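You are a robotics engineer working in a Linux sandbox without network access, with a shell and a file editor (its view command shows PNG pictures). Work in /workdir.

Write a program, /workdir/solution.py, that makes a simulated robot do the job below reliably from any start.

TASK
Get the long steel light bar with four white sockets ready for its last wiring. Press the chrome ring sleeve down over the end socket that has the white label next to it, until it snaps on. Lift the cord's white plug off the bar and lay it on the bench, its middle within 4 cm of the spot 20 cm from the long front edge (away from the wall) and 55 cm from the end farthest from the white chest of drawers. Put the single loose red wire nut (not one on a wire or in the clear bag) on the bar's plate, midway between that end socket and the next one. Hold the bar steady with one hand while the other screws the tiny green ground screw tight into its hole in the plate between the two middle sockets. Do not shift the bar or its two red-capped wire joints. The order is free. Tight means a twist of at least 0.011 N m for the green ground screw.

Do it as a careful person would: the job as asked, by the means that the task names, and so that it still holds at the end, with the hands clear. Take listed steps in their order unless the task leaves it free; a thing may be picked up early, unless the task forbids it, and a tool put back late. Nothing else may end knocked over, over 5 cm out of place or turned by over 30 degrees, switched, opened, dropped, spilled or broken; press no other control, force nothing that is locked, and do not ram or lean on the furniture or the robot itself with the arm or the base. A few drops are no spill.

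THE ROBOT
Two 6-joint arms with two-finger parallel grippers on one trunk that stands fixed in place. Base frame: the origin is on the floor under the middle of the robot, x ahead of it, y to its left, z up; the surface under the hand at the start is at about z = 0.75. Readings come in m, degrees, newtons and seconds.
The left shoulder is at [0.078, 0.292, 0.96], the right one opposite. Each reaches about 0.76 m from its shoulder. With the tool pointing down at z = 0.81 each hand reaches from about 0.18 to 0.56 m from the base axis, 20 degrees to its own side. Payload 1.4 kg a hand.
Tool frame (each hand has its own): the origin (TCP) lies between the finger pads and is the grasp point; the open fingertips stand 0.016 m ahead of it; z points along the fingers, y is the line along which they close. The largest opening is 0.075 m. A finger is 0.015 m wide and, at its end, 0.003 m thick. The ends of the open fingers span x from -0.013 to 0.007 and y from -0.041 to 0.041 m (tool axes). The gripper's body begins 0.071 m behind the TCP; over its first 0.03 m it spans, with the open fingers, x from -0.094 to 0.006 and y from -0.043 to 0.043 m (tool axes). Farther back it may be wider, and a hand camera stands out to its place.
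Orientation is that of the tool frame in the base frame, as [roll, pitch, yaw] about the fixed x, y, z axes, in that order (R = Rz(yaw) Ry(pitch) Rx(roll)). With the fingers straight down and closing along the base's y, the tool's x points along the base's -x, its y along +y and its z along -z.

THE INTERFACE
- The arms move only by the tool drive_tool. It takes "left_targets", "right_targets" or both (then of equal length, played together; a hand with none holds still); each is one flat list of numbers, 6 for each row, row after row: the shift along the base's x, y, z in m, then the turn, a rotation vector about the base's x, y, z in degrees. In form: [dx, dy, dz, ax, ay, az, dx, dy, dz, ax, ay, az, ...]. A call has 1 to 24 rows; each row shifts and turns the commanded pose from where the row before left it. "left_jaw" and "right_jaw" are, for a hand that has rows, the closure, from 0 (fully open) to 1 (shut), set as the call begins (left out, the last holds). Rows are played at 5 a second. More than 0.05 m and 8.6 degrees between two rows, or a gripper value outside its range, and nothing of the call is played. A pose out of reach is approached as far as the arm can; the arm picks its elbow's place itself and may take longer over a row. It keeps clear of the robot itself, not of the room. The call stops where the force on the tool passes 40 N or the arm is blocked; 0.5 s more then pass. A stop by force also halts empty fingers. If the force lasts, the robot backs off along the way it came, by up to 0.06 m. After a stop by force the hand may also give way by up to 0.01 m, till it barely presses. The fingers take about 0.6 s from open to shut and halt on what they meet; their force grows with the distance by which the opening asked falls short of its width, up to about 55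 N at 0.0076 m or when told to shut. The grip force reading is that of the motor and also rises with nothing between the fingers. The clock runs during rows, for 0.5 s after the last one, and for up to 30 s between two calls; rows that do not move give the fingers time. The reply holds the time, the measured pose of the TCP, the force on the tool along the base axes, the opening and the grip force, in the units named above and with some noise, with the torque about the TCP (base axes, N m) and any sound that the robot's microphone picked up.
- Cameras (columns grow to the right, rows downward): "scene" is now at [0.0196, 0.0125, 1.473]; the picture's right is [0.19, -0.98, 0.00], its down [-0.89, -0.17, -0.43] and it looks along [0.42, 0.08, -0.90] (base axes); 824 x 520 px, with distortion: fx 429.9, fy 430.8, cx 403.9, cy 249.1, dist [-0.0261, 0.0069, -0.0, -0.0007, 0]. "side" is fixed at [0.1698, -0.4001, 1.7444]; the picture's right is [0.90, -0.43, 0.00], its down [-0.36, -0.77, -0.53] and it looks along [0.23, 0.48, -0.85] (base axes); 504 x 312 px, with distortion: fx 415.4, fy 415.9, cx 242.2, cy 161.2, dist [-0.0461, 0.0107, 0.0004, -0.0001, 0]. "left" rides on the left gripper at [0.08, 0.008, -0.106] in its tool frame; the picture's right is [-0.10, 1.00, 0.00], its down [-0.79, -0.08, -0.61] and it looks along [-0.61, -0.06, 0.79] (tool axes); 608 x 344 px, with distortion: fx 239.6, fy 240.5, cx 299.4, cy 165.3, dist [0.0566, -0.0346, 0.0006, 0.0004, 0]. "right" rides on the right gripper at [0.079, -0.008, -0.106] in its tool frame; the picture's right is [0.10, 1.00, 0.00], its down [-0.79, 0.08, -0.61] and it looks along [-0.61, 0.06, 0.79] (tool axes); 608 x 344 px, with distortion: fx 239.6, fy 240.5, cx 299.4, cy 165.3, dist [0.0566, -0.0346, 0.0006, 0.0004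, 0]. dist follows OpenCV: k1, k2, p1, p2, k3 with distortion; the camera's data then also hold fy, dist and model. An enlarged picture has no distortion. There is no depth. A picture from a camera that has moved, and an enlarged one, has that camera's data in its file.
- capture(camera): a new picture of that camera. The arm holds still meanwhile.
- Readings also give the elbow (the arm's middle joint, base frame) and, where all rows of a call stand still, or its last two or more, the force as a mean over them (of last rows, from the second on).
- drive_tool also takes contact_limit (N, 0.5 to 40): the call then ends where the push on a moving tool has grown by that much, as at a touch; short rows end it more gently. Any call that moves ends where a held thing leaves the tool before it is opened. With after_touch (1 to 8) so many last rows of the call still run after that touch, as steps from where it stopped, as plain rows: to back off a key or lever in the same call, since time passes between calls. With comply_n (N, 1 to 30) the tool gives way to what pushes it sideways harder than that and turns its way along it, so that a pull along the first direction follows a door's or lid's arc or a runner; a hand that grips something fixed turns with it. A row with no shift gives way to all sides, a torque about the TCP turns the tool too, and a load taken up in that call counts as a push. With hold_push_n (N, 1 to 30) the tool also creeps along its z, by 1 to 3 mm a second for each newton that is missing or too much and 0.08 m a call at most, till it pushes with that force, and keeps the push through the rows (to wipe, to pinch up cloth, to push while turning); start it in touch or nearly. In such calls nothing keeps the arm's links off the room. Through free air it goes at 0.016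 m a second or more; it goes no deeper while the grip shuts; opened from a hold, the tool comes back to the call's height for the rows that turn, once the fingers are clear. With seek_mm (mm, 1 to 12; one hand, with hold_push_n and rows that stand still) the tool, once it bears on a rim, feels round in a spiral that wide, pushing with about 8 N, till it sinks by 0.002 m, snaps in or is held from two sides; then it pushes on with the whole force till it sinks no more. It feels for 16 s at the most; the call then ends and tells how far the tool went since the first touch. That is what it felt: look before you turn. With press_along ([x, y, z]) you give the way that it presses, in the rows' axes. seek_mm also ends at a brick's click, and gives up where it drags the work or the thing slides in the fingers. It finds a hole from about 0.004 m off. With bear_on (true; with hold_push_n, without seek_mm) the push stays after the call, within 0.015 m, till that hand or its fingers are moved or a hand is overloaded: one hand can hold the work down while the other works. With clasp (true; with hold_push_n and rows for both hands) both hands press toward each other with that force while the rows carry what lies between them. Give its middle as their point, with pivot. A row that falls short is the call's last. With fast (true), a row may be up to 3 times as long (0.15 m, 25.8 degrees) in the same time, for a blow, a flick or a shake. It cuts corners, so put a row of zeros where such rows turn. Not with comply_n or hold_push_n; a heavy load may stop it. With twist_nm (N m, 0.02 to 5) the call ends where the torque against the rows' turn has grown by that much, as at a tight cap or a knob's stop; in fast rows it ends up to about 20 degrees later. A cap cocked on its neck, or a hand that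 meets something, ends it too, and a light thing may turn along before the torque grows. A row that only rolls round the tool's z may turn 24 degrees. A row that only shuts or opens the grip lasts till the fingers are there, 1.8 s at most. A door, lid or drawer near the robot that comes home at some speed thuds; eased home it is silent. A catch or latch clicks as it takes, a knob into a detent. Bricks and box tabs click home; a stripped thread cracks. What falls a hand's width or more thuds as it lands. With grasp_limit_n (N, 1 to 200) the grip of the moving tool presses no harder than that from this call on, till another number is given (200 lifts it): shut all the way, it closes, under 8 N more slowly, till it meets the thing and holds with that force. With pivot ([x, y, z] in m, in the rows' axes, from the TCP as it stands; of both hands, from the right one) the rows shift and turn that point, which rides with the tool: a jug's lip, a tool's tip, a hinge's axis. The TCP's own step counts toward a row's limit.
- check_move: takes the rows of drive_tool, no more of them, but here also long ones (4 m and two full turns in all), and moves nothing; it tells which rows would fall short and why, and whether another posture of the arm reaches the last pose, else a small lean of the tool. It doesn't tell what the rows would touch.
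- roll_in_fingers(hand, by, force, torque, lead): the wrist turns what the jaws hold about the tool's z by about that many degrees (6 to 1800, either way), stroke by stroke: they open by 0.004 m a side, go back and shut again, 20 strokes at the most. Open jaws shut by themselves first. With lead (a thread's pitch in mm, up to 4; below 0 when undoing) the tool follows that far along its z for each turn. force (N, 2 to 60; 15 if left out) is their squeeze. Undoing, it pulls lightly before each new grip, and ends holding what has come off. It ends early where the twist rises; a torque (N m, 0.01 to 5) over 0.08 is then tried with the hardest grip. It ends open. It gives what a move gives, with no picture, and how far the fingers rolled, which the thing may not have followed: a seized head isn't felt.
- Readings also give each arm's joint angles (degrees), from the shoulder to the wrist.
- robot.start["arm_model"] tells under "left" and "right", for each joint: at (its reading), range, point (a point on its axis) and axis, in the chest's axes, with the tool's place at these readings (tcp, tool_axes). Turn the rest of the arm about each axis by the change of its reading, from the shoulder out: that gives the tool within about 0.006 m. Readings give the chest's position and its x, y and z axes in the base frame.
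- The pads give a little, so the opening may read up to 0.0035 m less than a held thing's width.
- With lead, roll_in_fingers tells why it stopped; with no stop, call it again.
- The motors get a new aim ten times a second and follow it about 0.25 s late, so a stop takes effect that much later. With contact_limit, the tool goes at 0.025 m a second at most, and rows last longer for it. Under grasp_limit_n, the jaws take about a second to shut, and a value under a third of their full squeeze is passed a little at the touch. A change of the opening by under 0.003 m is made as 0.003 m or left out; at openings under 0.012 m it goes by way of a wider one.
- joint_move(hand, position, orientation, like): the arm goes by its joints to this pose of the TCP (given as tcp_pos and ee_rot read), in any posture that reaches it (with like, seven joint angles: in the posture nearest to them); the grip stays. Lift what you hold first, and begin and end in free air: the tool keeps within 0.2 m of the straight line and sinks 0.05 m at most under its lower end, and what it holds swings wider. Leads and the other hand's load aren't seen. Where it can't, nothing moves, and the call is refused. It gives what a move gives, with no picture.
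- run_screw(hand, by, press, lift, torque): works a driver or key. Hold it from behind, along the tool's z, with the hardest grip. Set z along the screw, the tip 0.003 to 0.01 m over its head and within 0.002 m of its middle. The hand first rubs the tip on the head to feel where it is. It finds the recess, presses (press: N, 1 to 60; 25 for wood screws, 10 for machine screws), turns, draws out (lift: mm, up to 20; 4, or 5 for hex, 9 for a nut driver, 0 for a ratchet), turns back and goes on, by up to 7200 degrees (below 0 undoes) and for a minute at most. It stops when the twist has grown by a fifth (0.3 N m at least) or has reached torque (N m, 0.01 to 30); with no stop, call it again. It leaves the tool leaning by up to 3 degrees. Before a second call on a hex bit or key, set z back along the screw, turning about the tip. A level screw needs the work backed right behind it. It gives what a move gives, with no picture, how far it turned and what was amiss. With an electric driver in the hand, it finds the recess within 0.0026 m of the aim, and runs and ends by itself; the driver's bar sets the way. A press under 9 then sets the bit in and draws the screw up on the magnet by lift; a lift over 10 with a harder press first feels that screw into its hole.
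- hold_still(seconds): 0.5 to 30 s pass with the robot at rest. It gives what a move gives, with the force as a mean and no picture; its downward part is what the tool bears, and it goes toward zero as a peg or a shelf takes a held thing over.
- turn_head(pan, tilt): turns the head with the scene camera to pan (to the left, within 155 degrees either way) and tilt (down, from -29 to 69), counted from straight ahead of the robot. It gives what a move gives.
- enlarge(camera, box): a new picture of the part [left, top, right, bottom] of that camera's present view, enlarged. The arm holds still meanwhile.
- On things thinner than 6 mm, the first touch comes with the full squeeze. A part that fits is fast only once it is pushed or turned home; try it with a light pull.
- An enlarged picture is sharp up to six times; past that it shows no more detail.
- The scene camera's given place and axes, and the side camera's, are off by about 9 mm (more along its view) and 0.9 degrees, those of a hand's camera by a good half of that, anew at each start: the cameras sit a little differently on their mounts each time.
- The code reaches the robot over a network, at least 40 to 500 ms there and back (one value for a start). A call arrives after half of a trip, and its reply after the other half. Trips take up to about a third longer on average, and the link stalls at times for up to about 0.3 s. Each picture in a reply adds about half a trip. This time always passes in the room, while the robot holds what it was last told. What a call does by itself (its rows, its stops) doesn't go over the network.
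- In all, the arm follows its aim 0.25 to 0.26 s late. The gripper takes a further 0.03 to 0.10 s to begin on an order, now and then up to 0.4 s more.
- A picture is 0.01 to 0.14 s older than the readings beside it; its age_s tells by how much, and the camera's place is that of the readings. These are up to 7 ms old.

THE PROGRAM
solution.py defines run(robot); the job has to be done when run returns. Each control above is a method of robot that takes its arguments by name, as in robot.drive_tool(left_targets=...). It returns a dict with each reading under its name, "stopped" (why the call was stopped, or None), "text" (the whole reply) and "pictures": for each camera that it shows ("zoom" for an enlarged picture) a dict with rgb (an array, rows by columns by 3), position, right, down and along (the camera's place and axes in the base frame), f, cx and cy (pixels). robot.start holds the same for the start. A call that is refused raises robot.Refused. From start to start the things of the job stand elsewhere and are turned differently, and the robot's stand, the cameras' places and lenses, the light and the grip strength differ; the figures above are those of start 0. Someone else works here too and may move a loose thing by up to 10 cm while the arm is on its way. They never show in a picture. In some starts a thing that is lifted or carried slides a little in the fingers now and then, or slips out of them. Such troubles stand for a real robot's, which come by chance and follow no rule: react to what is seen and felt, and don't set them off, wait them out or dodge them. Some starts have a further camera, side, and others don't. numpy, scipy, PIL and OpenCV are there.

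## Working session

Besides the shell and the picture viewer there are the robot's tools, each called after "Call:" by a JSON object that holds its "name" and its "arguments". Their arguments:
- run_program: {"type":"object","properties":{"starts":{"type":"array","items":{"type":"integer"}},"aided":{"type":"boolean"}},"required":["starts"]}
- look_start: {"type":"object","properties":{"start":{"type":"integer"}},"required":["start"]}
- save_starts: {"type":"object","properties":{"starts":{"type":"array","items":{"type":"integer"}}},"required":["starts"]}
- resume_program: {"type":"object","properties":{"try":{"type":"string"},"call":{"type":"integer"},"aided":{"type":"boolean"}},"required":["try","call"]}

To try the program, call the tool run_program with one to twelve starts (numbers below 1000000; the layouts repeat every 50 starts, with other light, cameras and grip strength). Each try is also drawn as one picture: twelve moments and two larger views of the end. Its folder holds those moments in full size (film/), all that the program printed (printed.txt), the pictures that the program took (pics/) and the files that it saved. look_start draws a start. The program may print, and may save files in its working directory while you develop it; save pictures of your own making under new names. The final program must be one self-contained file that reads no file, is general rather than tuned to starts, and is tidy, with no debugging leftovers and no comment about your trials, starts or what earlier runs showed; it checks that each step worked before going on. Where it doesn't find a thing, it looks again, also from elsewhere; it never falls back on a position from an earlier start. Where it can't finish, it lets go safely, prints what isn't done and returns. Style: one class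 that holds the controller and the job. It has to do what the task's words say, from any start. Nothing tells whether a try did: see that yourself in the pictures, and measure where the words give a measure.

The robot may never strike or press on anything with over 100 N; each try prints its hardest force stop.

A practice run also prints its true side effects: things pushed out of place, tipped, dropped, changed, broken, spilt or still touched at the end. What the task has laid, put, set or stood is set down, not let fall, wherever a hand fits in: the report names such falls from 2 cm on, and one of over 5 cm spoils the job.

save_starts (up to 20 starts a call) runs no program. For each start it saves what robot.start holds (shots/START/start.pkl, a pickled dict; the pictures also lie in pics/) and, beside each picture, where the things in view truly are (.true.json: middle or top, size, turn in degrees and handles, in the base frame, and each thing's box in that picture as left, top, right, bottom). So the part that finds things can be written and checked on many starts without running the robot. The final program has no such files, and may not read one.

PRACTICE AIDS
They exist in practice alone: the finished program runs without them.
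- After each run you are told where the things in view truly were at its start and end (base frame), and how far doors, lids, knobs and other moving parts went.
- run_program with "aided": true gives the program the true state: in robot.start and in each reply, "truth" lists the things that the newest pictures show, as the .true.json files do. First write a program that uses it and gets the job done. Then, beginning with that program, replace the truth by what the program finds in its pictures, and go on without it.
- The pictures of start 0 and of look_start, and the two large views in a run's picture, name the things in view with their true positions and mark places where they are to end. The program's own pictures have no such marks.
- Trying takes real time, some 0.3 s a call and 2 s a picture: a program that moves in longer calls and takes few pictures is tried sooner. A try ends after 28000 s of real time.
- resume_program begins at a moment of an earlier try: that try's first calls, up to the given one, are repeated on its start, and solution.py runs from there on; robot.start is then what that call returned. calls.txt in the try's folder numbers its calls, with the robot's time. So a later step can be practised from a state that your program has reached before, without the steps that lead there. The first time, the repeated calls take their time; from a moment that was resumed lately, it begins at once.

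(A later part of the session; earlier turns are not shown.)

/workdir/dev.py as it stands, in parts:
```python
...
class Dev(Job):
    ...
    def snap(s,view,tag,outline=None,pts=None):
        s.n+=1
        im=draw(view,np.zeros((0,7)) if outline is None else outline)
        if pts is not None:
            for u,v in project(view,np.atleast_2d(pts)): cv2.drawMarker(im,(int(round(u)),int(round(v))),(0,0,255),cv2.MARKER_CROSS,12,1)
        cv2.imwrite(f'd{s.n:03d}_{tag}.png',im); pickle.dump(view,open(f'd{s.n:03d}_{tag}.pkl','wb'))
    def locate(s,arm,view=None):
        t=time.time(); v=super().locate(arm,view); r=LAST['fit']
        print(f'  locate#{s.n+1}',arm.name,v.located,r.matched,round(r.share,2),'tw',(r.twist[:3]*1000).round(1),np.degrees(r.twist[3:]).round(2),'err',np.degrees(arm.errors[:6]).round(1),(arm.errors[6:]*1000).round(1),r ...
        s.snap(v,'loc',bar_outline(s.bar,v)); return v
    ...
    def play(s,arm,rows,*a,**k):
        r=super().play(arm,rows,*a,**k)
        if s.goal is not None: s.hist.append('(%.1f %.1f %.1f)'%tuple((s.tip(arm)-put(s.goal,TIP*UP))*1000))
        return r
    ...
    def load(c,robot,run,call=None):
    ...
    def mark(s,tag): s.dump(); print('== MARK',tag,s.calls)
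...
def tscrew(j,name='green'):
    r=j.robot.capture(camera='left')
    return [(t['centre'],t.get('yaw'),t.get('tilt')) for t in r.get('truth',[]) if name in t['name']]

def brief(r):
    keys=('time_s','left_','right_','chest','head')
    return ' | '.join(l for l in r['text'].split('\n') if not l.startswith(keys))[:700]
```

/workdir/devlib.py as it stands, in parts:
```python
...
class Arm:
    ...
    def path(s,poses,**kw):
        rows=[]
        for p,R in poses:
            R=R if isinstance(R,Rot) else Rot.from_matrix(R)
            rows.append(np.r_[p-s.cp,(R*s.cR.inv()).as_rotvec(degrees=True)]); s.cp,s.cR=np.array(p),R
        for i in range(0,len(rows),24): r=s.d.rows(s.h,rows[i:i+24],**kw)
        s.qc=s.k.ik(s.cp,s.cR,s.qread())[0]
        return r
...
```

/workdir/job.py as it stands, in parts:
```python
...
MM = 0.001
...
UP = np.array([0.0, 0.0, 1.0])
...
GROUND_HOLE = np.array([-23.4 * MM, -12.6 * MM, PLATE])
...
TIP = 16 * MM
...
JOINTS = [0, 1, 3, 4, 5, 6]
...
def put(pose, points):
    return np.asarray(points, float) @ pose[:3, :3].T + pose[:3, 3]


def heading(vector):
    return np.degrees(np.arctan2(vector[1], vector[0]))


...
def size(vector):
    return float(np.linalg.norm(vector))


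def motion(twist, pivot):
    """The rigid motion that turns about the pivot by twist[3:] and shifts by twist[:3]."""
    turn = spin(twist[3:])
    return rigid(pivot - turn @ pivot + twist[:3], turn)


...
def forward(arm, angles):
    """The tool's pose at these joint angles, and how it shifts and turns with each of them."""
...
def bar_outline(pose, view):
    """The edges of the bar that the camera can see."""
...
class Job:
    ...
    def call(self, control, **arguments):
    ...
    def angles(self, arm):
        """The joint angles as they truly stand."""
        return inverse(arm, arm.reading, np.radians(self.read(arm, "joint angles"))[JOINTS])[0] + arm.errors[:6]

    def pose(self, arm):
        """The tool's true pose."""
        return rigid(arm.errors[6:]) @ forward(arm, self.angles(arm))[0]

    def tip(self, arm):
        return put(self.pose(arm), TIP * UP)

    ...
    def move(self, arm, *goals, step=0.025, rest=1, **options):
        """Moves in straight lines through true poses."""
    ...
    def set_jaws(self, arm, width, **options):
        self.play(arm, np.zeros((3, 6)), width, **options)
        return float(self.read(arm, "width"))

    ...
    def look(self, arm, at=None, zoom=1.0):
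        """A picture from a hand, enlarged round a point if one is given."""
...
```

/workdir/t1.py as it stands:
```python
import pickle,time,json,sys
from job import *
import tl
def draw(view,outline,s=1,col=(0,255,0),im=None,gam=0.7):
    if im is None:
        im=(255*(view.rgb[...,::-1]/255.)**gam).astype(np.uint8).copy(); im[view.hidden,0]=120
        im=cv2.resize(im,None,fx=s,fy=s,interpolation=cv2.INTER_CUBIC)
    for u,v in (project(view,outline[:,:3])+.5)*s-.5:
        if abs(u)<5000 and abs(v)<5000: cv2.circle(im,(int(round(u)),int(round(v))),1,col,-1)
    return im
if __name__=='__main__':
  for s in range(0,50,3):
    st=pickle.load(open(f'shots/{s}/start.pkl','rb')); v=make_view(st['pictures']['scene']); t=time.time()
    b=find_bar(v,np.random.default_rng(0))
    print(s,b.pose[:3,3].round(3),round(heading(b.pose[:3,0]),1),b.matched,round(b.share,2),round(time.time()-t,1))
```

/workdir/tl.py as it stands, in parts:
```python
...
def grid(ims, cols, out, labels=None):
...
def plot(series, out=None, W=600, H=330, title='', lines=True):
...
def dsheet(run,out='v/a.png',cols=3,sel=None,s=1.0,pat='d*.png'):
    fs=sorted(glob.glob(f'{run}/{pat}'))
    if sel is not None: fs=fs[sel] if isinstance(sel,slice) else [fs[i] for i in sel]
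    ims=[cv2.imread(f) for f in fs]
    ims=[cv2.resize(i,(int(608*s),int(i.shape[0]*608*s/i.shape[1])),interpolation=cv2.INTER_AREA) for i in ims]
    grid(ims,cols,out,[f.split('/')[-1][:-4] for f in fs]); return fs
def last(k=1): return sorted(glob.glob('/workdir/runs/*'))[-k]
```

View /workdir/v/a.png

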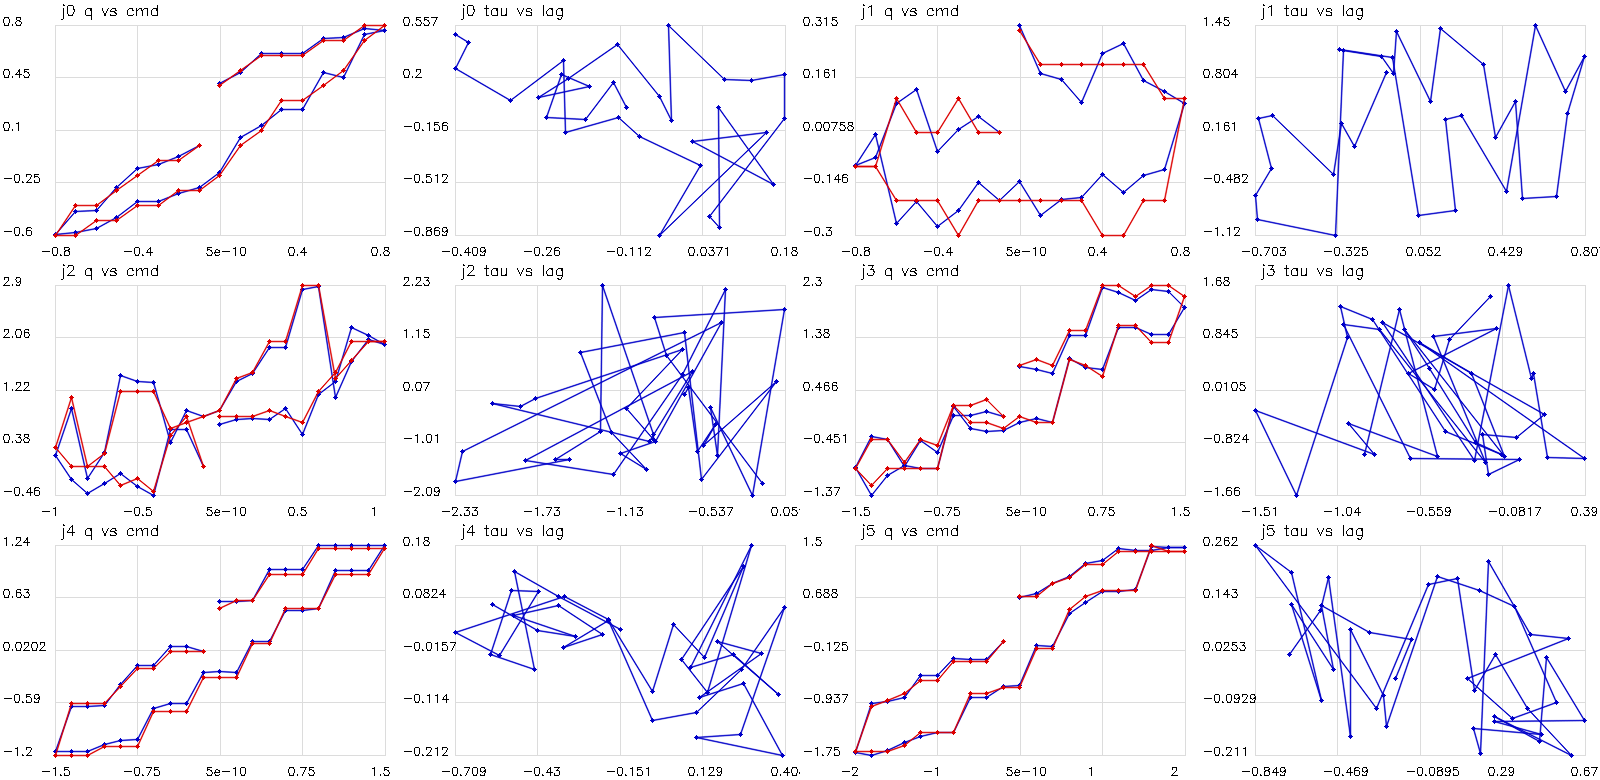

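```bash
cd /workdir; python - <<'E'
import numpy as np, tl
L=np.load('runs/020_start0/log.npy'); ims=[]
n=np.arange(len(L))
for i in (1,2,3): ims.append(tl.plot([(n,np.degrees(L[:,21+i]-L[0,21+i])),(n,np.degrees(L[:,i]))],W=1500,H=200,title=f'j{i}'))
ims.append(tl.plot([(n,np.clip(1000*(L[:,18+i]-L[0,18+i]),-10,10)) for i in range(3)],W=1500,H=300,title='xyz'))
tl.grid([im[:300] if im.shape[0]>=300 else im for im in ims[:3]],1,'v/a.png')
import cv2; cv2.imwrite('v/a.png',np.vstack(ims))
E
```

```text
(no output)
```

View /workdir/v/a.png

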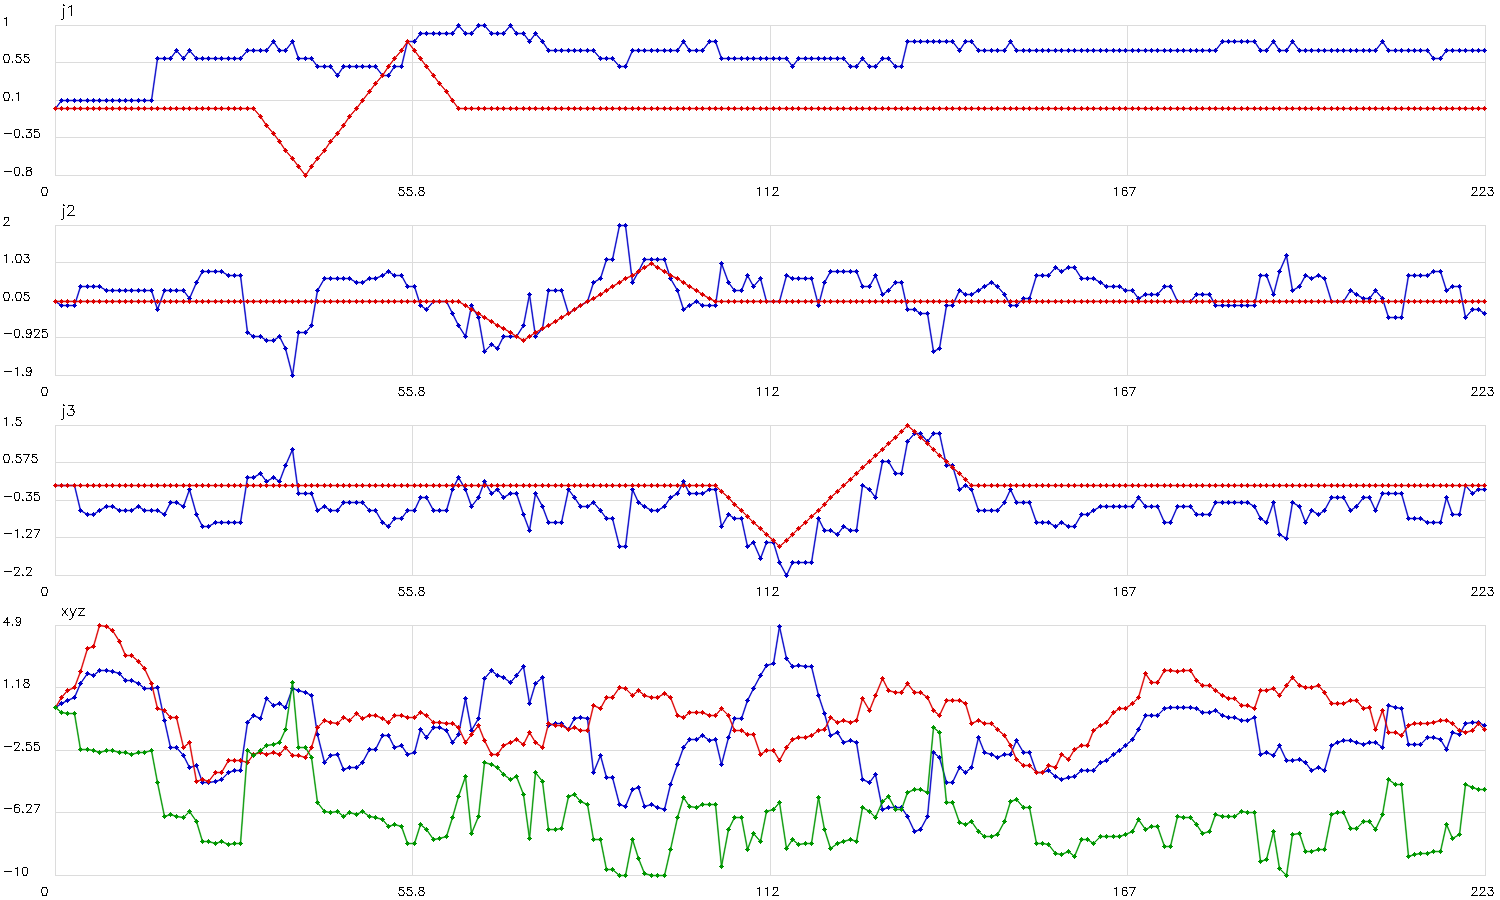

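```bash
cd /workdir; cat > solution.py <<'E'
import sys
sys.path.insert(0,'/workdir')
from dev import *
def run(robot):
    j=Dev.load(robot,17,54); L=j.left; R=j.right
    log=[]; cmd=np.zeros(6); marks=[]
    def step(rows):
        nonlocal cmd
        rows=np.reshape(rows,(-1,6)); r=j.play(L,rows); cmd=cmd+rows.sum(0)
        q=j.angles(L)-L.errors[:6]; J=forward(L,q)[1]
        log.append(np.r_[cmd,q,J.T@np.r_[r['left_ft_force'],r['left_wrist_torque']],L.reading[:3,3],np.radians(r['left_joint angles'])[JOINTS]])
    Z=np.zeros(6); ez=np.eye(6)[2]; ex=np.eye(6)[0]
    step([ez*.004]*3+[Z])
    for k in range(15): step([ez*1e-6,Z])
    for k in range(15): step([ez*1e-6*(-1)**k,Z])
    for k in range(15): step([ez*-1e-4,Z])
    for k in range(15): step([ez*-1e-4]*5+[Z])
    for k in range(15): step([ez*1e-4]*5+[Z])
    for k in range(15): step([ez*-5e-4])
    for k in range(15): step([ez*1e-4]*5+[Z]*4)
    for k in range(15): step([ex*1e-4*(-1)**k]*10+[Z])
    np.save('log.npy',np.array(log))
E
cat > pl.py <<'E'
import numpy as np, tl, cv2, sys
L=np.load(tl.last()+'/log.npy'); ims=[]
n=np.arange(len(L))
ims.append(tl.plot([(n,np.degrees(L[:,21+i]-L[0,21+i])) for i in (1,2,3)],W=1400,H=250,title='j1 blue j2 red j3 green'))
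ims.append(tl.plot([(n,L[:,12+i]) for i in (1,2,3)],W=1400,H=200,title='tau'))
ims.append(tl.plot([(n,1000*(L[:,18+i]-L[0,18+i])) for i in range(3)]+[(n,1000*(L[:,2]-L[0,2]))],W=1400,H=300,title='xyz, cmd z'))
cv2.imwrite('v/a.png',np.vstack(ims))
E
```

```text
(no output)
```

Call:
{"name": "resume_program", "arguments": {"try": "runs/017_start0", "call": 54}}

```text
start 0: the program ran to its end; ended at 314 s after 121 calls; force stops 0; side effects: light bar is still touched; ground screw is still touched; picture: runs/021_start0/film.png
truly, at the start (base frame, m): fourth lampholder middle [0.529, -0.147, 0.767], turned to 0.0 degrees (shut -2.0, open 2.0); extension cord plug middle [0.506, -0.038, 0.76], turned -121.0 degrees; bench top top [0.46, -0.11, 0.75], turned -90.0 degrees; spare wire nut middle [0.312, -0.083, 0.762], turned -38.0 degrees; light bar last gap top [0.514, -0.076, 0.752], turned -84.0 degrees; vanity light bar middle [0.507, 0.069, 0.76], turned -84.0 degrees; wire nut middle [0.428, 0.068, 0.757], turned -127.0 degrees; black wire splice middle [0.437, 0.062, 0.757], turned -127.0 degrees; wire nut middle [0.418, 0.044, 0.757], turned -152.0 degrees; white wire splice middle [0.423, 0.035, 0.757], turned -152.0 degrees; second lampholder middle [0.499, 0.142, 0.767], turned to 0.0 degrees (shut -2.0, open 2.0); white lead middle [0.494, 0.016, 0.78]; black lead middle [0.501, 0.012, 0.784]; live cord tail middle [0.447, 0.001, 0.753]; plug-in lampholder middle [0.49, -0.645, 0.803], turned -90.0 degrees; neutral cord tail middle [0.431, -0.015, 0.753]
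truly, at the end (base frame, m): fourth lampholder middle [0.531, -0.146, 0.767], turned to 0.0 degrees (shut -2.0, open 2.0); extension cord plug middle [0.507, -0.037, 0.76], turned -120.0 degrees; bench top top [0.46, -0.11, 0.75], turned -90.0 degrees; spare wire nut middle [0.312, -0.083, 0.762], turned -38.0 degrees; light bar last gap top [0.515, -0.075, 0.752], turned -84.0 degrees; vanity light bar middle [0.507, 0.07, 0.76], turned -84.0 degrees; green ground screw middle [0.491, 0.091, 0.778], turned -152.0 degrees; second lampholder middle [0.5, 0.142, 0.767], turned to 0.0 degrees (shut -2.0, open 2.0); extension cord middle [0.442, -0.062, 0.754]; split cord end middle [0.438, -0.062, 0.752], turned -90.0 degrees; black wire splice middle [0.437, 0.062, 0.757], turned -127.0 degrees; wire nut middle [0.428, 0.068, 0.757], turned -127.0 degrees; white lead middle [0.494, 0.016, 0.78]; black lead middle [0.501, 0.012, 0.784]; wire nut middle [0.418, 0.044, 0.757], turned -152.0 degrees; third lampholder middle [0.515, -0.002, 0.767], turned to 0.0 degrees (shut -2.0, open 2.0)
truly, parts that move: fourth lampholder turns from -2 (shut) to 2 (open) degrees: 0 at the start, 0 to 0 on the way, 0 at the end; second lampholder turns from -2 (shut) to 2 (open) degrees: 0 at the start, 0 to 0 on the way, 0 at the end; third lampholder turns from -2 (shut) to 2 (open) degrees: -0 at the start, -0 to -0 on the way, 0 at the end
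```

```bash
cd /workdir; python pl.py
```

```text
(no output)
```

View /workdir/v/a.png

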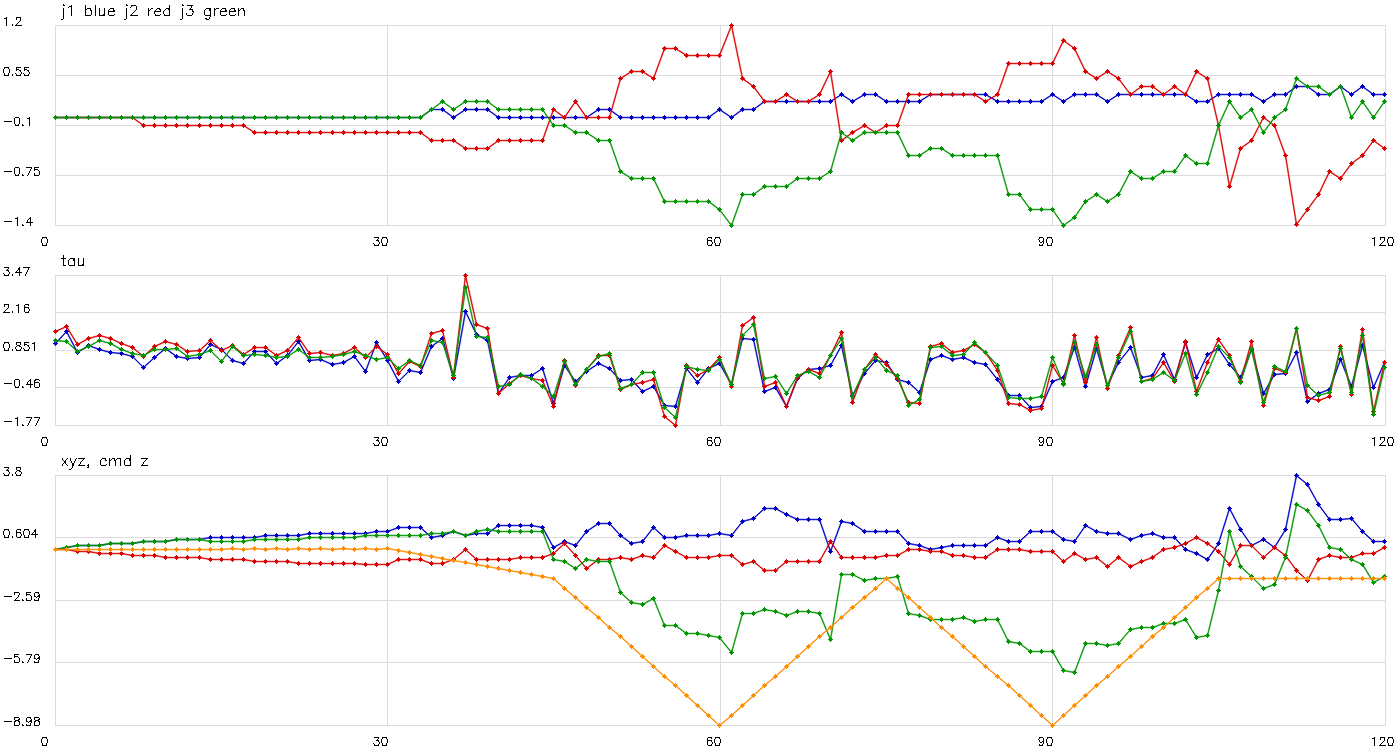

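```bash
cd /workdir
cat > solution.py <<'E'
import sys
sys.path.insert(0,'/workdir')
from dev import *
def run(robot):
    j=Dev.load(robot,18,65); L=j.left; R=j.right
    h=put(j.bar,GROUND_HOLE)
    end=j.inhand+6*MM*UP   # shank tip in tool frame
    def rel(): return (put(j.pose(L),end)-h)
    for k in range(26):
        e=rel(); d=np.r_[np.clip(-0.5*e[:2],-.5*MM,.5*MM),-.5*MM if size(e[:2])<.7*MM or e[2]<.3*MM else 0,0,0,0]
        r=j.play(L,[d/4]*4+[np.zeros(6)]*2)
        print(k,j.calls,(d[:3]*1000).round(1),(rel()*1000).round(1),r['left_mean force'],j.pose(L)[:2,2].round(3))
        if k%4==3:
            j.locate(L); print('    ',(rel()*1000).round(1),tscrew(j))
            j.snap(j.look(L,j.tip(L),6),'on',bar_outline(j.bar,L.whole),pts=put(j.pose(L),j.inhand))
    j.mark('on')
E
```

```text
(no output)
```

Call:
{"name": "resume_program", "arguments": {"try": "runs/018_start0", "call": 65, "aided": true}}

```text
start 0: the program ran to its end; ended at 176 s after 44 calls; force stops 0; side effects: light bar is still touched; ground screw is still touched; picture: runs/022_start0/film.png
truly, at the start (base frame, m): fourth lampholder middle [0.529, -0.147, 0.767], turned to 0.0 degrees (shut -2.0, open 2.0); extension cord plug middle [0.506, -0.038, 0.76], turned -121.0 degrees; bench top top [0.46, -0.11, 0.75], turned -90.0 degrees; spare wire nut middle [0.312, -0.083, 0.762], turned -38.0 degrees; light bar last gap top [0.514, -0.076, 0.752], turned -84.0 degrees; vanity light bar middle [0.507, 0.069, 0.76], turned -84.0 degrees; wire nut middle [0.428, 0.068, 0.757], turned -127.0 degrees; black wire splice middle [0.437, 0.062, 0.757], turned -127.0 degrees; wire nut middle [0.418, 0.044, 0.757], turned -152.0 degrees; white wire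 splice middle [0.423, 0.035, 0.757], turned -152.0 degrees; second lampholder middle [0.499, 0.142, 0.767], turned to 0.0 degrees (shut -2.0, open 2.0); white lead middle [0.494, 0.016, 0.78]; black lead middle [0.501, 0.012, 0.784]; live cord tail middle [0.447, 0.001, 0.753]; plug-in lampholder middle [0.49, -0.645, 0.803], turned -90.0 degrees; neutral cord tail middle [0.431, -0.015, 0.753]
truly, at the end (base frame, m): fourth lampholder middle [0.53, -0.147, 0.767], turned to 0.0 degrees (shut -2.0, open 2.0); extension cord plug middle [0.507, -0.039, 0.76], turned -119.0 degrees; bench top top [0.46, -0.11, 0.75], turned -90.0 degrees; spare wire nut middle [0.312, -0.083, 0.762], turned -38.0 degrees; light bar last gap top [0.514, -0.076, 0.752], turned -84.0 degrees; vanity light bar middle [0.507, 0.069, 0.76], turned -84.0 degrees; green ground screw middle [0.492, 0.091, 0.755], turned -152.0 degrees; second lampholder middle [0.499, 0.141, 0.767], turned to 0.0 degrees (shut -2.0, open 2.0); black wire splice middle [0.437, 0.062, 0.757], turned -127.0 degrees; extension cord middle [0.442, -0.063, 0.754]; wire nut middle [0.428, 0.068, 0.757], turned -127.0 degrees; split cord end middle [0.438, -0.062, 0.752], turned -90.0 degrees; white lead middle [0.494, 0.016, 0.78]; black lead middle [0.501, 0.012, 0.784]; wire nut middle [0.418, 0.044, 0.757], turned -152.0 degrees; third lampholder middle [0.515, -0.003, 0.767], turned to 0.0 degrees (shut -2.0, open 2.0)
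truly, parts that move: fourth lampholder turns from -2 (shut) to 2 (open) degrees: 0 at the start, 0 to 0 on the way, 0 at the end; second lampholder turns from -2 (shut) to 2 (open) degrees: 0 at the start, 0 to 0 on the way, 0 at the end; third lampholder turns from -2 (shut) to 2 (open) degrees: -0 at the start, -0 to -0 on the way, 0 at the end
6] [5.04, -1.81, 0.63] [-0.001  0.011]
6 75 [ 0.1 -0.2 -0.5] [-0.5  0.1 -0.7] [1.21, 0.28, 0.41] [-0.002  0.01 ]
7 76 [ 0.3 -0.1 -0.5] [-0.5  0.1 -0.6] [-1.33, 1.16, 0.68] [-0.003  0.012]
  locate#22 left True 186 0.67 tw [-0.4 -0.7  0. ] [-0.04  0.    0.1 ] err [-1.  -0.4 -0.1 -0.8  0.8 -2.9] [ 5.4  5.6 -2.7] 1.5
     [-0.3  0.2 -0.7] [([0.492, 0.091, 0.755], -152.0, 4)]
8 80 [ 0.2 -0.1 -0.5] [-0.   0.8 -0.7] [0.26, 0.37, 0.93] [-0.002  0.011]
9 81 [ 0.  -0.4 -0.5] [-0.   0.8 -0.7] [0.65, 0.55, 0.98] [-0.002  0.011]
10 82 [ 0.  -0.4 -0.5] [ 0.1  0.8 -0.7] [-0.44, 0.93, 1.17] [-0.002  0.011]
11 83 [-0.  -0.4 -0.5] [-0.   0.7 -0.7] [-3.15, 2.21, 0.77] [-0.002  0.011]
  locate#24 left True 180 0.66 tw [ 0.  -0.2 -0.1] [-0.   -0.04  0.01] err [-1.  -0.4 -0.1 -0.7  0.8 -3. ] [ 5.4  5.6 -2.7] 1.6
     [-0.2  0.3 -0.6] [([0.492, 0.091, 0.755], -151.0, 4)]
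12 87 [ 0.1 -0.1 -0.5] [-0.1  0.9 -0.6] [-3.08, 1.57, 1.03] [-0.003  0.011]
13 88 [ 0.  -0.4 -0.5] [-0.1  0.9 -0.6] [-5.59, 3.46, 1.31] [-0.003  0.011]
14 89 [ 0.  -0.4 -0.5] [-0.1  0.8 -0.6] [-4.21, 2.71, 1.65] [-0.003  0.011]
15 90 [ 0.  -0.4 -0.5] [ 0.1  0.8 -1. ] [-7.61, 4.23, 1.51] [-0.004  0.012]
  locate#26 left True 184 0.67 tw [-0.1 -0.2 -0.1] [-0.01 -0.02  0.01] err [-1.  -0.4 -0.1 -0.7  0.8 -3. ] [ 5.5  5.6 -2.7] 1.9
     [-0.3  0.3 -0.6] [([0.492, 0.091, 0.755], -151.0, 5)]
16 94 [ 0.2 -0.1 -0.5] [ 0.2  1.2 -0.9] [-3.35, 2.59, 1.99] [-0.004  0.013]
17 95 [-0.1 -0.5 -0.5] [ 0.3  1.2 -0.9] [-6.86, 3.77, 1.92] [-0.007  0.013]
18 96 [-0.1 -0.5 -0.5] [ 0.2  1.2 -1. ] [-7.7, 4.43, 1.59] [-0.008  0.015]
19 97 [-0.1 -0.5 -0.5] [ 0.4  1.1 -0.9] [3.35, -0.15, 2.67] [-0.007  0.013]
  locate#28 left True 181 0.66 tw [0.1 0.1 0.1] [-0.03 -0.01  0.01] err [-1.  -0.4 -0.1 -0.7  0.8 -3. ] [ 5.5  5.5 -2.7] 2.1
     [-0.2  0.3 -0.7] [([0.492, 0.091, 0.755], -151.0, 5)]
20 101 [ 0.1 -0.2 -0.5] [ 0.3  1.1 -1.1] [2.7, -0.12, 2.25] [-0.005  0.015]
21 102 [-0.1 -0.5 -0.5] [ 0.3  1.  -1.2] [-1.12, 1.43, 2.25] [-0.005  0.015]
22 103 [-0.1 -0.5 -0.5] [ 0.3  1.  -1.2] [4.19, -0.06, 3.23] [-0.005  0.015]
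23 104 [-0.1 -0.5 -0.5] [ 0.3  0.9 -1.3] [-4.2, 3.29, 2.37] [-0.006  0.016]
  locate#30 left True 171 0.63 tw [-0.1 -0.3 -0.1] [-0.01  0.03 -0.  ] err [-1.  -0.4 -0.1 -0.7  0.9 -3. ] [ 5.5  5.6 -2.7] 1.9
     [-0.1  0.4 -0.9] [([0.492, 0.091, 0.755], -152.0, 5)]
24 108 [ 0.  -0.2 -0.5] [ 0.3  1.2 -1.3] [-5.3, 3.25, 2.12] [-0.006  0.016]
25 109 [-0.2 -0.5 -0.5] [ 0.3  1.2 -1.3] [-3.8, 2.79, 2.94] [-0.006  0.016]
== MARK on 109
```

```bash
cd /workdir; head -12 runs/022_start0/printed.txt | cut -c1-200; python -c "
import tl
print(tl.dsheet('runs/022_start0',cols=2,pat='d*_on.png',sel=[0,1,3,5]))"
```

```text
0 66 [0.  0.5 0. ] [ 0.5 -0.2  2.1] [-4.85, 2.22, 0.43] [-0.004  0.007]
1 67 [-0.2  0.1 -0.5] [ 0.5 -0.4  2. ] [-0.96, 0.67, 0.65] [-0.004  0.007]
2 68 [-0.2  0.2 -0.5] [ 0.5 -0.4  1.9] [0.07, 0.3, 0.91] [-0.004  0.007]
3 69 [-0.2  0.2 -0.5] [ 0.4 -0.4  1.8] [1.41, -0.3, 0.76] [-0.004  0.007]
  locate#20 left True 186 0.64 tw [0.3 0.3 0. ] [ 0.03 -0.04  0.04] err [-0.9 -0.4 -0.1 -0.8  0.8 -2.8] [ 5.1  5.5 -2.6] 1.4
     [-0.3 -1.4  2.1] [([0.492, 0.09, 0.758], -152.0, 1)]
4 73 [0.2 0.5 0. ] [-0.3  0.4 -0.6] [3.19, -0.51, 0.43] [-0.003  0.012]
5 74 [ 0.2 -0.2 -0.5] [-0.2  0.4 -0.6] [5.04, -1.81, 0.63] [-0.001  0.011]
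6 75 [ 0.1 -0.2 -0.5] [-0.5  0.1 -0.7] [1.21, 0.28, 0.41] [-0.002  0.01 ]
7 76 [ 0.3 -0.1 -0.5] [-0.5  0.1 -0.6] [-1.33, 1.16, 0.68] [-0.003  0.012]
  locate#22 left True 186 0.67 tw [-0.4 -0.7  0. ] [-0.04  0.    0.1 ] err [-1.  -0.4 -0.1 -0.8  0.8 -2.9] [ 5.4  5.6 -2.7] 1.5
     [-0.3  0.2 -0.7] [([0.492, 0.091, 0.755], -152.0, 4)]
['runs/022_start0/d021_on.png', 'runs/022_start0/d023_on.png', 'runs/022_start0/d027_on.png', 'runs/022_start0/d031_on.png']
```

View /workdir/v/a.png

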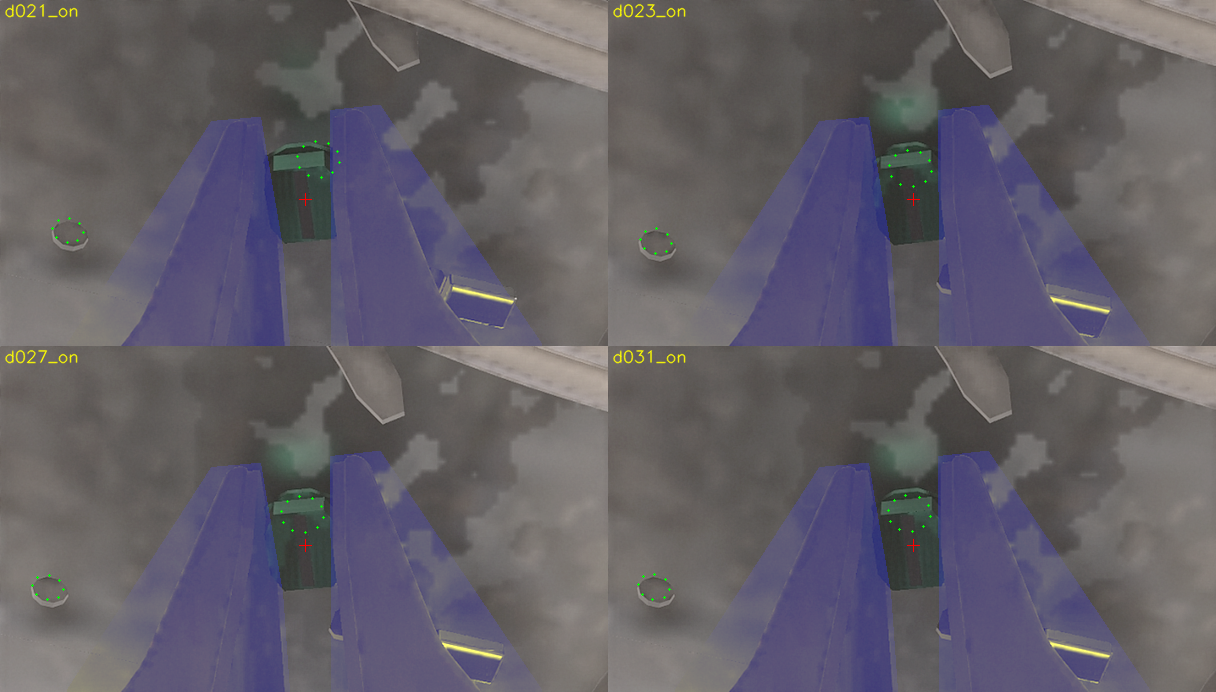

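```bash
cd /workdir
cat > solution.py <<'E'
import sys
sys.path.insert(0,'/workdir')
from dev import *
def run(robot):
    j=Dev.load(robot,22,79); L=j.left; R=j.right
    h=put(j.bar,GROUND_HOLE)
    end=j.inhand+6*MM*UP   # shank tip in tool frame
    def rel(): return (put(j.pose(L),end)-h)
    def rep(r,tag=''):
        print(tag,j.calls,(rel()*1000).round(1),'yaw',round(heading(-j.pose(L)[:3,0]),1),r.get('left_mean force'),r['left_wrist_torque'],j.pose(L)[:2,2].round(3),r['left_width'],r['stopped'],tscrew(j))
    r=j.play(L,[[0,0,-.0005,0,0,0]]*8+[np.zeros(6)]*2); rep(r)
    for k in range(8):
        P=j.pose(L); G=motion(np.r_[0,0,0,0,0,np.radians(-10)],put(P,end))@P
        r=j.move(L,G,step=.006,rest=2); rep(r,k)
    j.locate(L); rep(r)
    j.snap(j.look(L,j.tip(L),6),'on',bar_outline(j.bar,L.whole),pts=put(j.pose(L),j.inhand))
    j.mark('turned')
    for k in range(5):
        r=j.play(L,[[0,0,.001,0,0,0]]*4+[np.zeros(6)]*2); rep(r,'pull')
E
```

```text
(no output)
```

Call:
{"name": "resume_program", "arguments": {"try": "runs/022_start0", "call": 79, "aided": true}}

```text
start 0: the program ran to its end; ended at 171 s after 31 calls; force stops 0; side effects: light bar is still touched; ground screw is still touched; lead white is still touched; picture: runs/023_start0/film.png
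truly, at the start (base frame, m): fourth lampholder middle [0.529, -0.147, 0.767], turned to 0.0 degrees (shut -2.0, open 2.0); extension cord plug middle [0.506, -0.038, 0.76], turned -121.0 degrees; bench top top [0.46, -0.11, 0.75], turned -90.0 degrees; spare wire nut middle [0.312, -0.083, 0.762], turned -38.0 degrees; light bar last gap top [0.514, -0.076, 0.752], turned -84.0 degrees; vanity light bar middle [0.507, 0.069, 0.76], turned -84.0 degrees; wire nut middle [0.428, 0.068, 0.757], turned -127.0 degrees; black wire splice middle [0.437, 0.062, 0.757], turned -127.0 degrees; wire nut middle [0.418, 0.044, 0.757], turned -152.0 degrees; white wire splice middle [0.423, 0.035, 0.757], turned -152.0 degrees; second lampholder middle [0.499, 0.142, 0.767], turned to 0.0 degrees (shut -2.0, open 2.0); white lead middle [0.494, 0.016, 0.78]; black lead middle [0.501, 0.012, 0.784]; live cord tail middle [0.447, 0.001, 0.753]; plug-in lampholder middle [0.49, -0.645, 0.803], turned -90.0 degrees; neutral cord tail middle [0.431, -0.015, 0.753]
truly, at the end (base frame, m): fourth lampholder middle [0.53, -0.147, 0.767], turned to 0.0 degrees (shut -2.0, open 2.0); extension cord plug middle [0.507, -0.039, 0.76], turned -119.0 degrees; bench top top [0.46, -0.11, 0.75], turned -90.0 degrees; spare wire nut middle [0.312, -0.083, 0.762], turned -38.0 degrees; light bar last gap top [0.514, -0.076, 0.752], turned -84.0 degrees; vanity light bar middle [0.506, 0.069, 0.76], turned -84.0 degrees; green ground screw middle [0.491, 0.092, 0.755], turned 129.0 degrees; second lampholder middle [0.499, 0.141, 0.767], turned to 0.0 degrees (shut -2.0, open 2.0); black wire splice middle [0.437, 0.062, 0.757], turned -127.0 degrees; extension cord middle [0.442, -0.063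, 0.754]; wire nut middle [0.428, 0.068, 0.757], turned -127.0 degrees; split cord end middle [0.438, -0.062, 0.752], turned -90.0 degrees; white lead middle [0.494, 0.016, 0.78]; black lead middle [0.501, 0.012, 0.784]; wire nut middle [0.418, 0.044, 0.757], turned -152.0 degrees; white wire splice middle [0.423, 0.035, 0.757], turned -152.0 degrees
truly, parts that move: fourth lampholder turns from -2 (shut) to 2 (open) degrees: 0 at the start, 0 to 0 on the way, 0 at the end; second lampholder turns from -2 (shut) to 2 (open) degrees: 0 at the start, 0 to 0 on the way, 0 at the end; third lampholder turns from -2 (shut) to 2 (open) degrees: -0 at the start, -0 to -0 on the way, 0 at the end
 80 [ 0.2  0.8 -0.9] yaw 29.2 [0.43, 0.14, 1.91] [0.04, 0.04, -0.04] [-0.002  0.011] 0.0065 None [([0.492, 0.091, 0.755], -151.0, 4)]
0 82 [ 0.   0.9 -0.9] yaw 19.7 [-7.35, 3.31, 1.64] [-0.04, -0.02, 0.04] [-0.002  0.009] 0.0065 None [([0.492, 0.091, 0.755], -161.0, 3)]
1 84 [ 0.3  1.  -1. ] yaw 9.9 [-4.36, 2.3, 2.19] [-0.03, 0.01, 0.05] [0.003 0.005] 0.0065 None [([0.492, 0.091, 0.755], -170.0, 3)]
2 86 [ 0.3  1.  -0.8] yaw -0.3 [-7.88, 4.02, 1.77] [-0.04, 0.05, 0.05] [0.003 0.004] 0.0065 None [([0.492, 0.091, 0.755], 179.0, 2)]
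3 88 [ 0.2  0.7 -0.7] yaw -10.2 [0.27, 0.63, 1.61] [0.0, 0.06, 0.05] [0.009 0.007] 0.0065 None [([0.492, 0.091, 0.755], 169.0, 3)]
4 90 [-0.1  1.  -0.7] yaw -20.3 [0.2, 0.33, 2.45] [-0.01, 0.03, 0.1] [0.013 0.008] 0.0065 None [([0.492, 0.091, 0.755], 159.0, 4)]
5 92 [ 0.4  0.7 -0.4] yaw -30.1 [7.68, -3.16, 2.07] [0.03, 0.11, 0.06] [0.017 0.005] 0.0065 None [([0.492, 0.091, 0.755], 149.0, 4)]
6 94 [ 0.3  0.5 -0.5] yaw -40.4 [-2.81, 1.65, 1.46] [0.01, 0.0, 0.06] [0.015 0.009] 0.0065 None [([0.492, 0.091, 0.755], 139.0, 3)]
7 96 [ 0.3  0.3 -0.5] yaw -50.2 [3.26, -1.34, 1.38] [0.01, 0.03, 0.06] [0.02  0.007] 0.0065 None [([0.492, 0.091, 0.755], 129.0, 4)]
  locate#24 left True 140 0.71 tw [0.7 0.1 0.8] [ 0.07 -0.18 -0.06] err [-0.9 -0.3 -0.1 -0.7  0.7 -2.8] [ 5.4  5.9 -2.8] 1.9
 98 [ 0.4  0.3 -1.2] yaw -50.1 [3.26, -1.34, 1.38] [0.01, 0.03, 0.06] [0.019 0.008] 0.0065 None [([0.492, 0.091, 0.755], 129.0, 3)]
== MARK turned 100
pull 101 [-0.3  0.8 -1.2] yaw -50.2 [2.24, -0.83, -0.42] [0.01, 0.08, 0.08] [0.016 0.007] 0.0065 None [([0.492, 0.091, 0.755], 129.0, 4)]
pull 103 [-0.9  1.1 -1. ] yaw -50.2 [-9.68, 5.13, -0.43] [0.02, 0.07, 0.1] [0.012 0.008] 0.0065 None [([0.492, 0.091, 0.755], 129.0, 5)]
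pull 105 [-0.8  1.1 -0.7] yaw -50.2 [5.22, -2.6, -1.65] [0.04, 0.09, 0.08] [0.013 0.01 ] 0.0065 None [([0.492, 0.091, 0.755], 129.0, 3)]
pull 107 [-1.1  1.3 -0.5] yaw -50.3 [-4.42, 2.54, -2.97] [0.04, 0.02, 0.03] [0.011 0.01 ] 0.0065 None [([0.492, 0.091, 0.755], 129.0, 2)]
pull 109 [-1.5  1.3 -0.2] yaw -50.3 [-7.66, 4.53, -3.94] [0.08, 0.08, 0.06] [0.007 0.011] 0.0066 None [([0.491, 0.092, 0.755], 129.0, 6)]
```

```bash
cd /workdir
cat > solution.py <<'E'
import sys
sys.path.insert(0,'/workdir')
from dev import *
def run(robot):
    j=Dev.load(robot,23,94); L=j.left; R=j.right
    h=put(j.bar,GROUND_HOLE)
    end=j.inhand+6*MM*UP   # shank tip in tool frame
    def rel(): return (put(j.pose(L),end)-h)
    def rep(r,tag=''):
        print(tag,j.calls,r['time_s'],(rel()*1000).round(1),'yaw',round(heading(-j.pose(L)[:3,0]),1),r.get('left_mean force'),r['left_wrist_torque'],j.pose(L)[:2,2].round(3),r['left_width'],r['stopped'],tscrew(j))
    for by in (60,180,720,720):
        r=j.call('roll_in_fingers',hand='left',by=by,force=15,torque=0.02,lead=0.8); print(brief(r)); rep(r)
        j.locate(L); rep(r)
        j.snap(j.look(L,j.tip(L),6),'on',bar_outline(j.bar,L.whole),pts=put(j.pose(L),j.inhand))
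E
```

```text
(no output)
```

Call:
{"name": "resume_program", "arguments": {"try": "runs/023_start0", "call": 94, "aided": true}}

```text
start 0: the program ran to its end; ended at 269 s after 20 calls; force stops 0; side effects: light bar is still touched; extension cord is still touched; picture: runs/024_start0/film.png
truly, at the start (base frame, m): fourth lampholder middle [0.529, -0.147, 0.767], turned to 0.0 degrees (shut -2.0, open 2.0); extension cord plug middle [0.506, -0.038, 0.76], turned -121.0 degrees; bench top top [0.46, -0.11, 0.75], turned -90.0 degrees; spare wire nut middle [0.312, -0.083, 0.762], turned -38.0 degrees; light bar last gap top [0.514, -0.076, 0.752], turned -84.0 degrees; vanity light bar middle [0.507, 0.069, 0.76], turned -84.0 degrees; wire nut middle [0.428, 0.068, 0.757], turned -127.0 degrees; black wire splice middle [0.437, 0.062, 0.757], turned -127.0 degrees; wire nut middle [0.418, 0.044, 0.757], turned -152.0 degrees; white wire splice middle [0.423, 0.035, 0.757], turned -152.0 degrees; second lampholder middle [0.499, 0.142, 0.767], turned to 0.0 degrees (shut -2.0, open 2.0); white lead middle [0.494, 0.016, 0.78]; black lead middle [0.501, 0.012, 0.784]; live cord tail middle [0.447, 0.001, 0.753]; plug-in lampholder middle [0.49, -0.645, 0.803], turned -90.0 degrees; neutral cord tail middle [0.431, -0.015, 0.753]
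truly, at the end (base frame, m): fourth lampholder middle [0.535, -0.143, 0.767], turned to 0.0 degrees (shut -2.0, open 2.0); extension cord plug middle [0.494, -0.014, 0.76], turned -137.0 degrees; bench top top [0.46, -0.11, 0.75], turned -90.0 degrees; spare wire nut middle [0.312, -0.083, 0.762], turned -38.0 degrees; light bar last gap top [0.519, -0.071, 0.752], turned -83.0 degrees; vanity light bar middle [0.51, 0.074, 0.76], turned -83.0 degrees; green ground screw middle [0.495, 0.095, 0.755], turned -152.0 degrees; second lampholder middle [0.502, 0.146, 0.767], turned to 0.0 degrees (shut -2.0, open 2.0); split cord end middle [0.436, -0.069, 0.752], turned -93.0 degrees; wire nut middle [0.424, 0.059, 0.757], turned -122.0 degrees; extension cord middle [0.437, -0.057, 0.754]; white lead middle [0.498, 0.016, 0.78]; black lead middle [0.502, 0.013, 0.784]; wire nut middle [0.421, 0.038, 0.757], turned -150.0 degrees; third lampholder middle [0.519, 0.001, 0.767], turned to 0.0 degrees (shut -2.0, open 2.0); live cord tail middle [0.446, -0.006, 0.753]
truly, parts that move: fourth lampholder turns from -2 (shut) to 2 (open) degrees: 0 at the start, 0 to 0 on the way, 0 at the end; second lampholder turns from -2 (shut) to 2 (open) degrees: 0 at the start, 0 to 0 on the way, 0 at the end; third lampholder turns from -2 (shut) to 2 (open) degrees: 0 at the start, 0 to 0 on the way, 0 at the end
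fingers rolled: 1.0 | strokes: 2 | stopped: the twist at the wrist rose to the torque asked for
 95 171.3 [ 3.5  2.2 -0.2] yaw -73.0 [-4.8, 2.96, 0.09] [-0.02, -0.05, -0.07] [0.021 0.002] 0.0335 the twist at the wrist rose to the torque asked for [([0.493, 0.093, 0.755], 137.0, 0)]
  locate#24 left True 101 0.55 tw [3.2 2.1 0.4] [ 0.08 -0.2  -0.11] err [-0.4 -0.2 -0.3 -0.6  0.7 -2.2] [ 5.3  8.4 -2.3] 1.9
 97 171.3 [ 1.5 -0.1 -0.4] yaw -72.8 [-4.8, 2.96, 0.09] [-0.02, -0.05, -0.07] [0.019 0.002] 0.0335 the twist at the wrist rose to the torque asked for [([0.493, 0.093, 0.755], 137.0, 0)]
fingers rolled: 1.0 | strokes: 2 | stopped: the twist at the wrist rose to the torque asked for
 100 206.4 [-3.5  2.7 -1. ] yaw -134.0 [3.37, -2.28, -0.5] [-0.01, -0.04, 0.01] [0.016 0.009] 0.0546 the twist at the wrist rose to the torque asked for [([0.494, 0.095, 0.755], 138.0, 0)]
  locate#26 left True 149 0.52 tw [ 1.7  2.4 -0.3] [-0.13 -0.04  0.97] err [-0.3 -0.3 -0.1 -0.7  0.8 -3.1] [ 3.9  6.7 -1.7] 3.0
 102 206.4 [-3.5 -0.7 -0.7] yaw -134.9 [3.37, -2.28, -0.5] [-0.01, -0.04, 0.01] [0.02  0.012] 0.0546 the twist at the wrist rose to the torque asked for [([0.494, 0.095, 0.755], 138.0, 0)]
fingers rolled: 3.0 | strokes: 3 | stopped: the arm has no room for the strokes
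 105 233.8 [-8.3 -4.  -0.8] yaw -151.3 None [-0.04, -0.02, -0.01] [0.031 0.024] 0.0065 the arm has no room for the strokes [([0.494, 0.095, 0.755], 152.0, 1)]
  locate#28 left False 150 0.5 tw [-1.1 -1.5 -0.1] [-0.07  0.16 -0.28] err [-0.3 -0.3 -0.1 -0.7  0.8 -3.1] [ 3.9  6.7 -1.7] 2.1
 107 233.8 [-7. -5. -1.] yaw -151.3 None [-0.04, -0.02, -0.01] [0.036 0.025] 0.0065 the arm has no room for the strokes [([0.494, 0.095, 0.755], 152.0, 2)]
fingers rolled: 0.0 | strokes: 1 | stopped: the grip shut on nothing
 110 266.2 [-10.2  -3.9   0.4] yaw -151.6 [0.45, -0.14, 0.2] [0.05, 0.0, -0.03] [0.036 0.039] 0.0 the grip shut on nothing [([0.495, 0.095, 0.755], -152.0, 0)]
  locate#30 left False 146 0.5 tw [ 1.5  0.4 -0.2] [-0.04  0.02 -0.36] err [-0.3 -0.3 -0.1 -0.7  0.8 -3.1] [ 3.9  6.7 -1.7] 2.9
 112 266.2 [-8.6 -4.8  0.1] yaw -151.6 [0.45, -0.14, 0.2] [0.05, 0.0, -0.03] [0.04 0.04] 0.0 the grip shut on nothing [([0.495, 0.095, 0.755], -152.0, 0)]
```

```bash
cd /workdir
cat > solution.py <<'E'
import sys
sys.path.insert(0,'/workdir')
from dev import *
def run(robot):
    j=Dev.load(robot,23,94); L=j.left; R=j.right
    h=put(j.bar,GROUND_HOLE)
    def yaw(): return heading(-j.pose(L)[:3,0])
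    def rep(r,tag='',t=False):
        print(tag,j.calls,((j.tip(L)-h)*1000).round(1),'yaw',round(yaw(),1),'Fz',r['left_ft_force'][2],'Tz',r['left_wrist_torque'][2],'w',r['left_width'],r['left_grasp_force'],r['stopped'] or '',tscrew(j) if t else '',brief(r).split('|')[1:] or '')
    def turn(to,**k):
        P=j.pose(L); y=yaw(); n=int(abs(to-y)/12)+1
        return j.move(L,*[motion(np.r_[0,0,0,0,0,np.radians(to-y)*(i+1)/n],put(P,TIP*UP))@P for i in range(n)],step=.02,rest=2,**k)
    for k in range(24):
        j.set_jaws(L,.016)
        r=turn(38); rep(r,'back')
        if k%3==0: j.locate(L)
        for i in range(8):
            e=j.tip(L)-h
            if size(e[:2])<1.2*MM and e[2]<1.2*MM: break
            d=np.r_[-0.6*e[:2],-1.5*MM if e[2]>1.2*MM else 0,0,0,0]
            r=j.play(L,[d/4]*4+[np.zeros(6)]*2)
        r=j.play(L,np.zeros((6,6)),0,grasp_limit_n=15); rep(r,f'shut {i}')
        r=turn(-35,twist_nm=0.02); rep(r,f'turn {k}',True)
E
```

```text
(no output)
```

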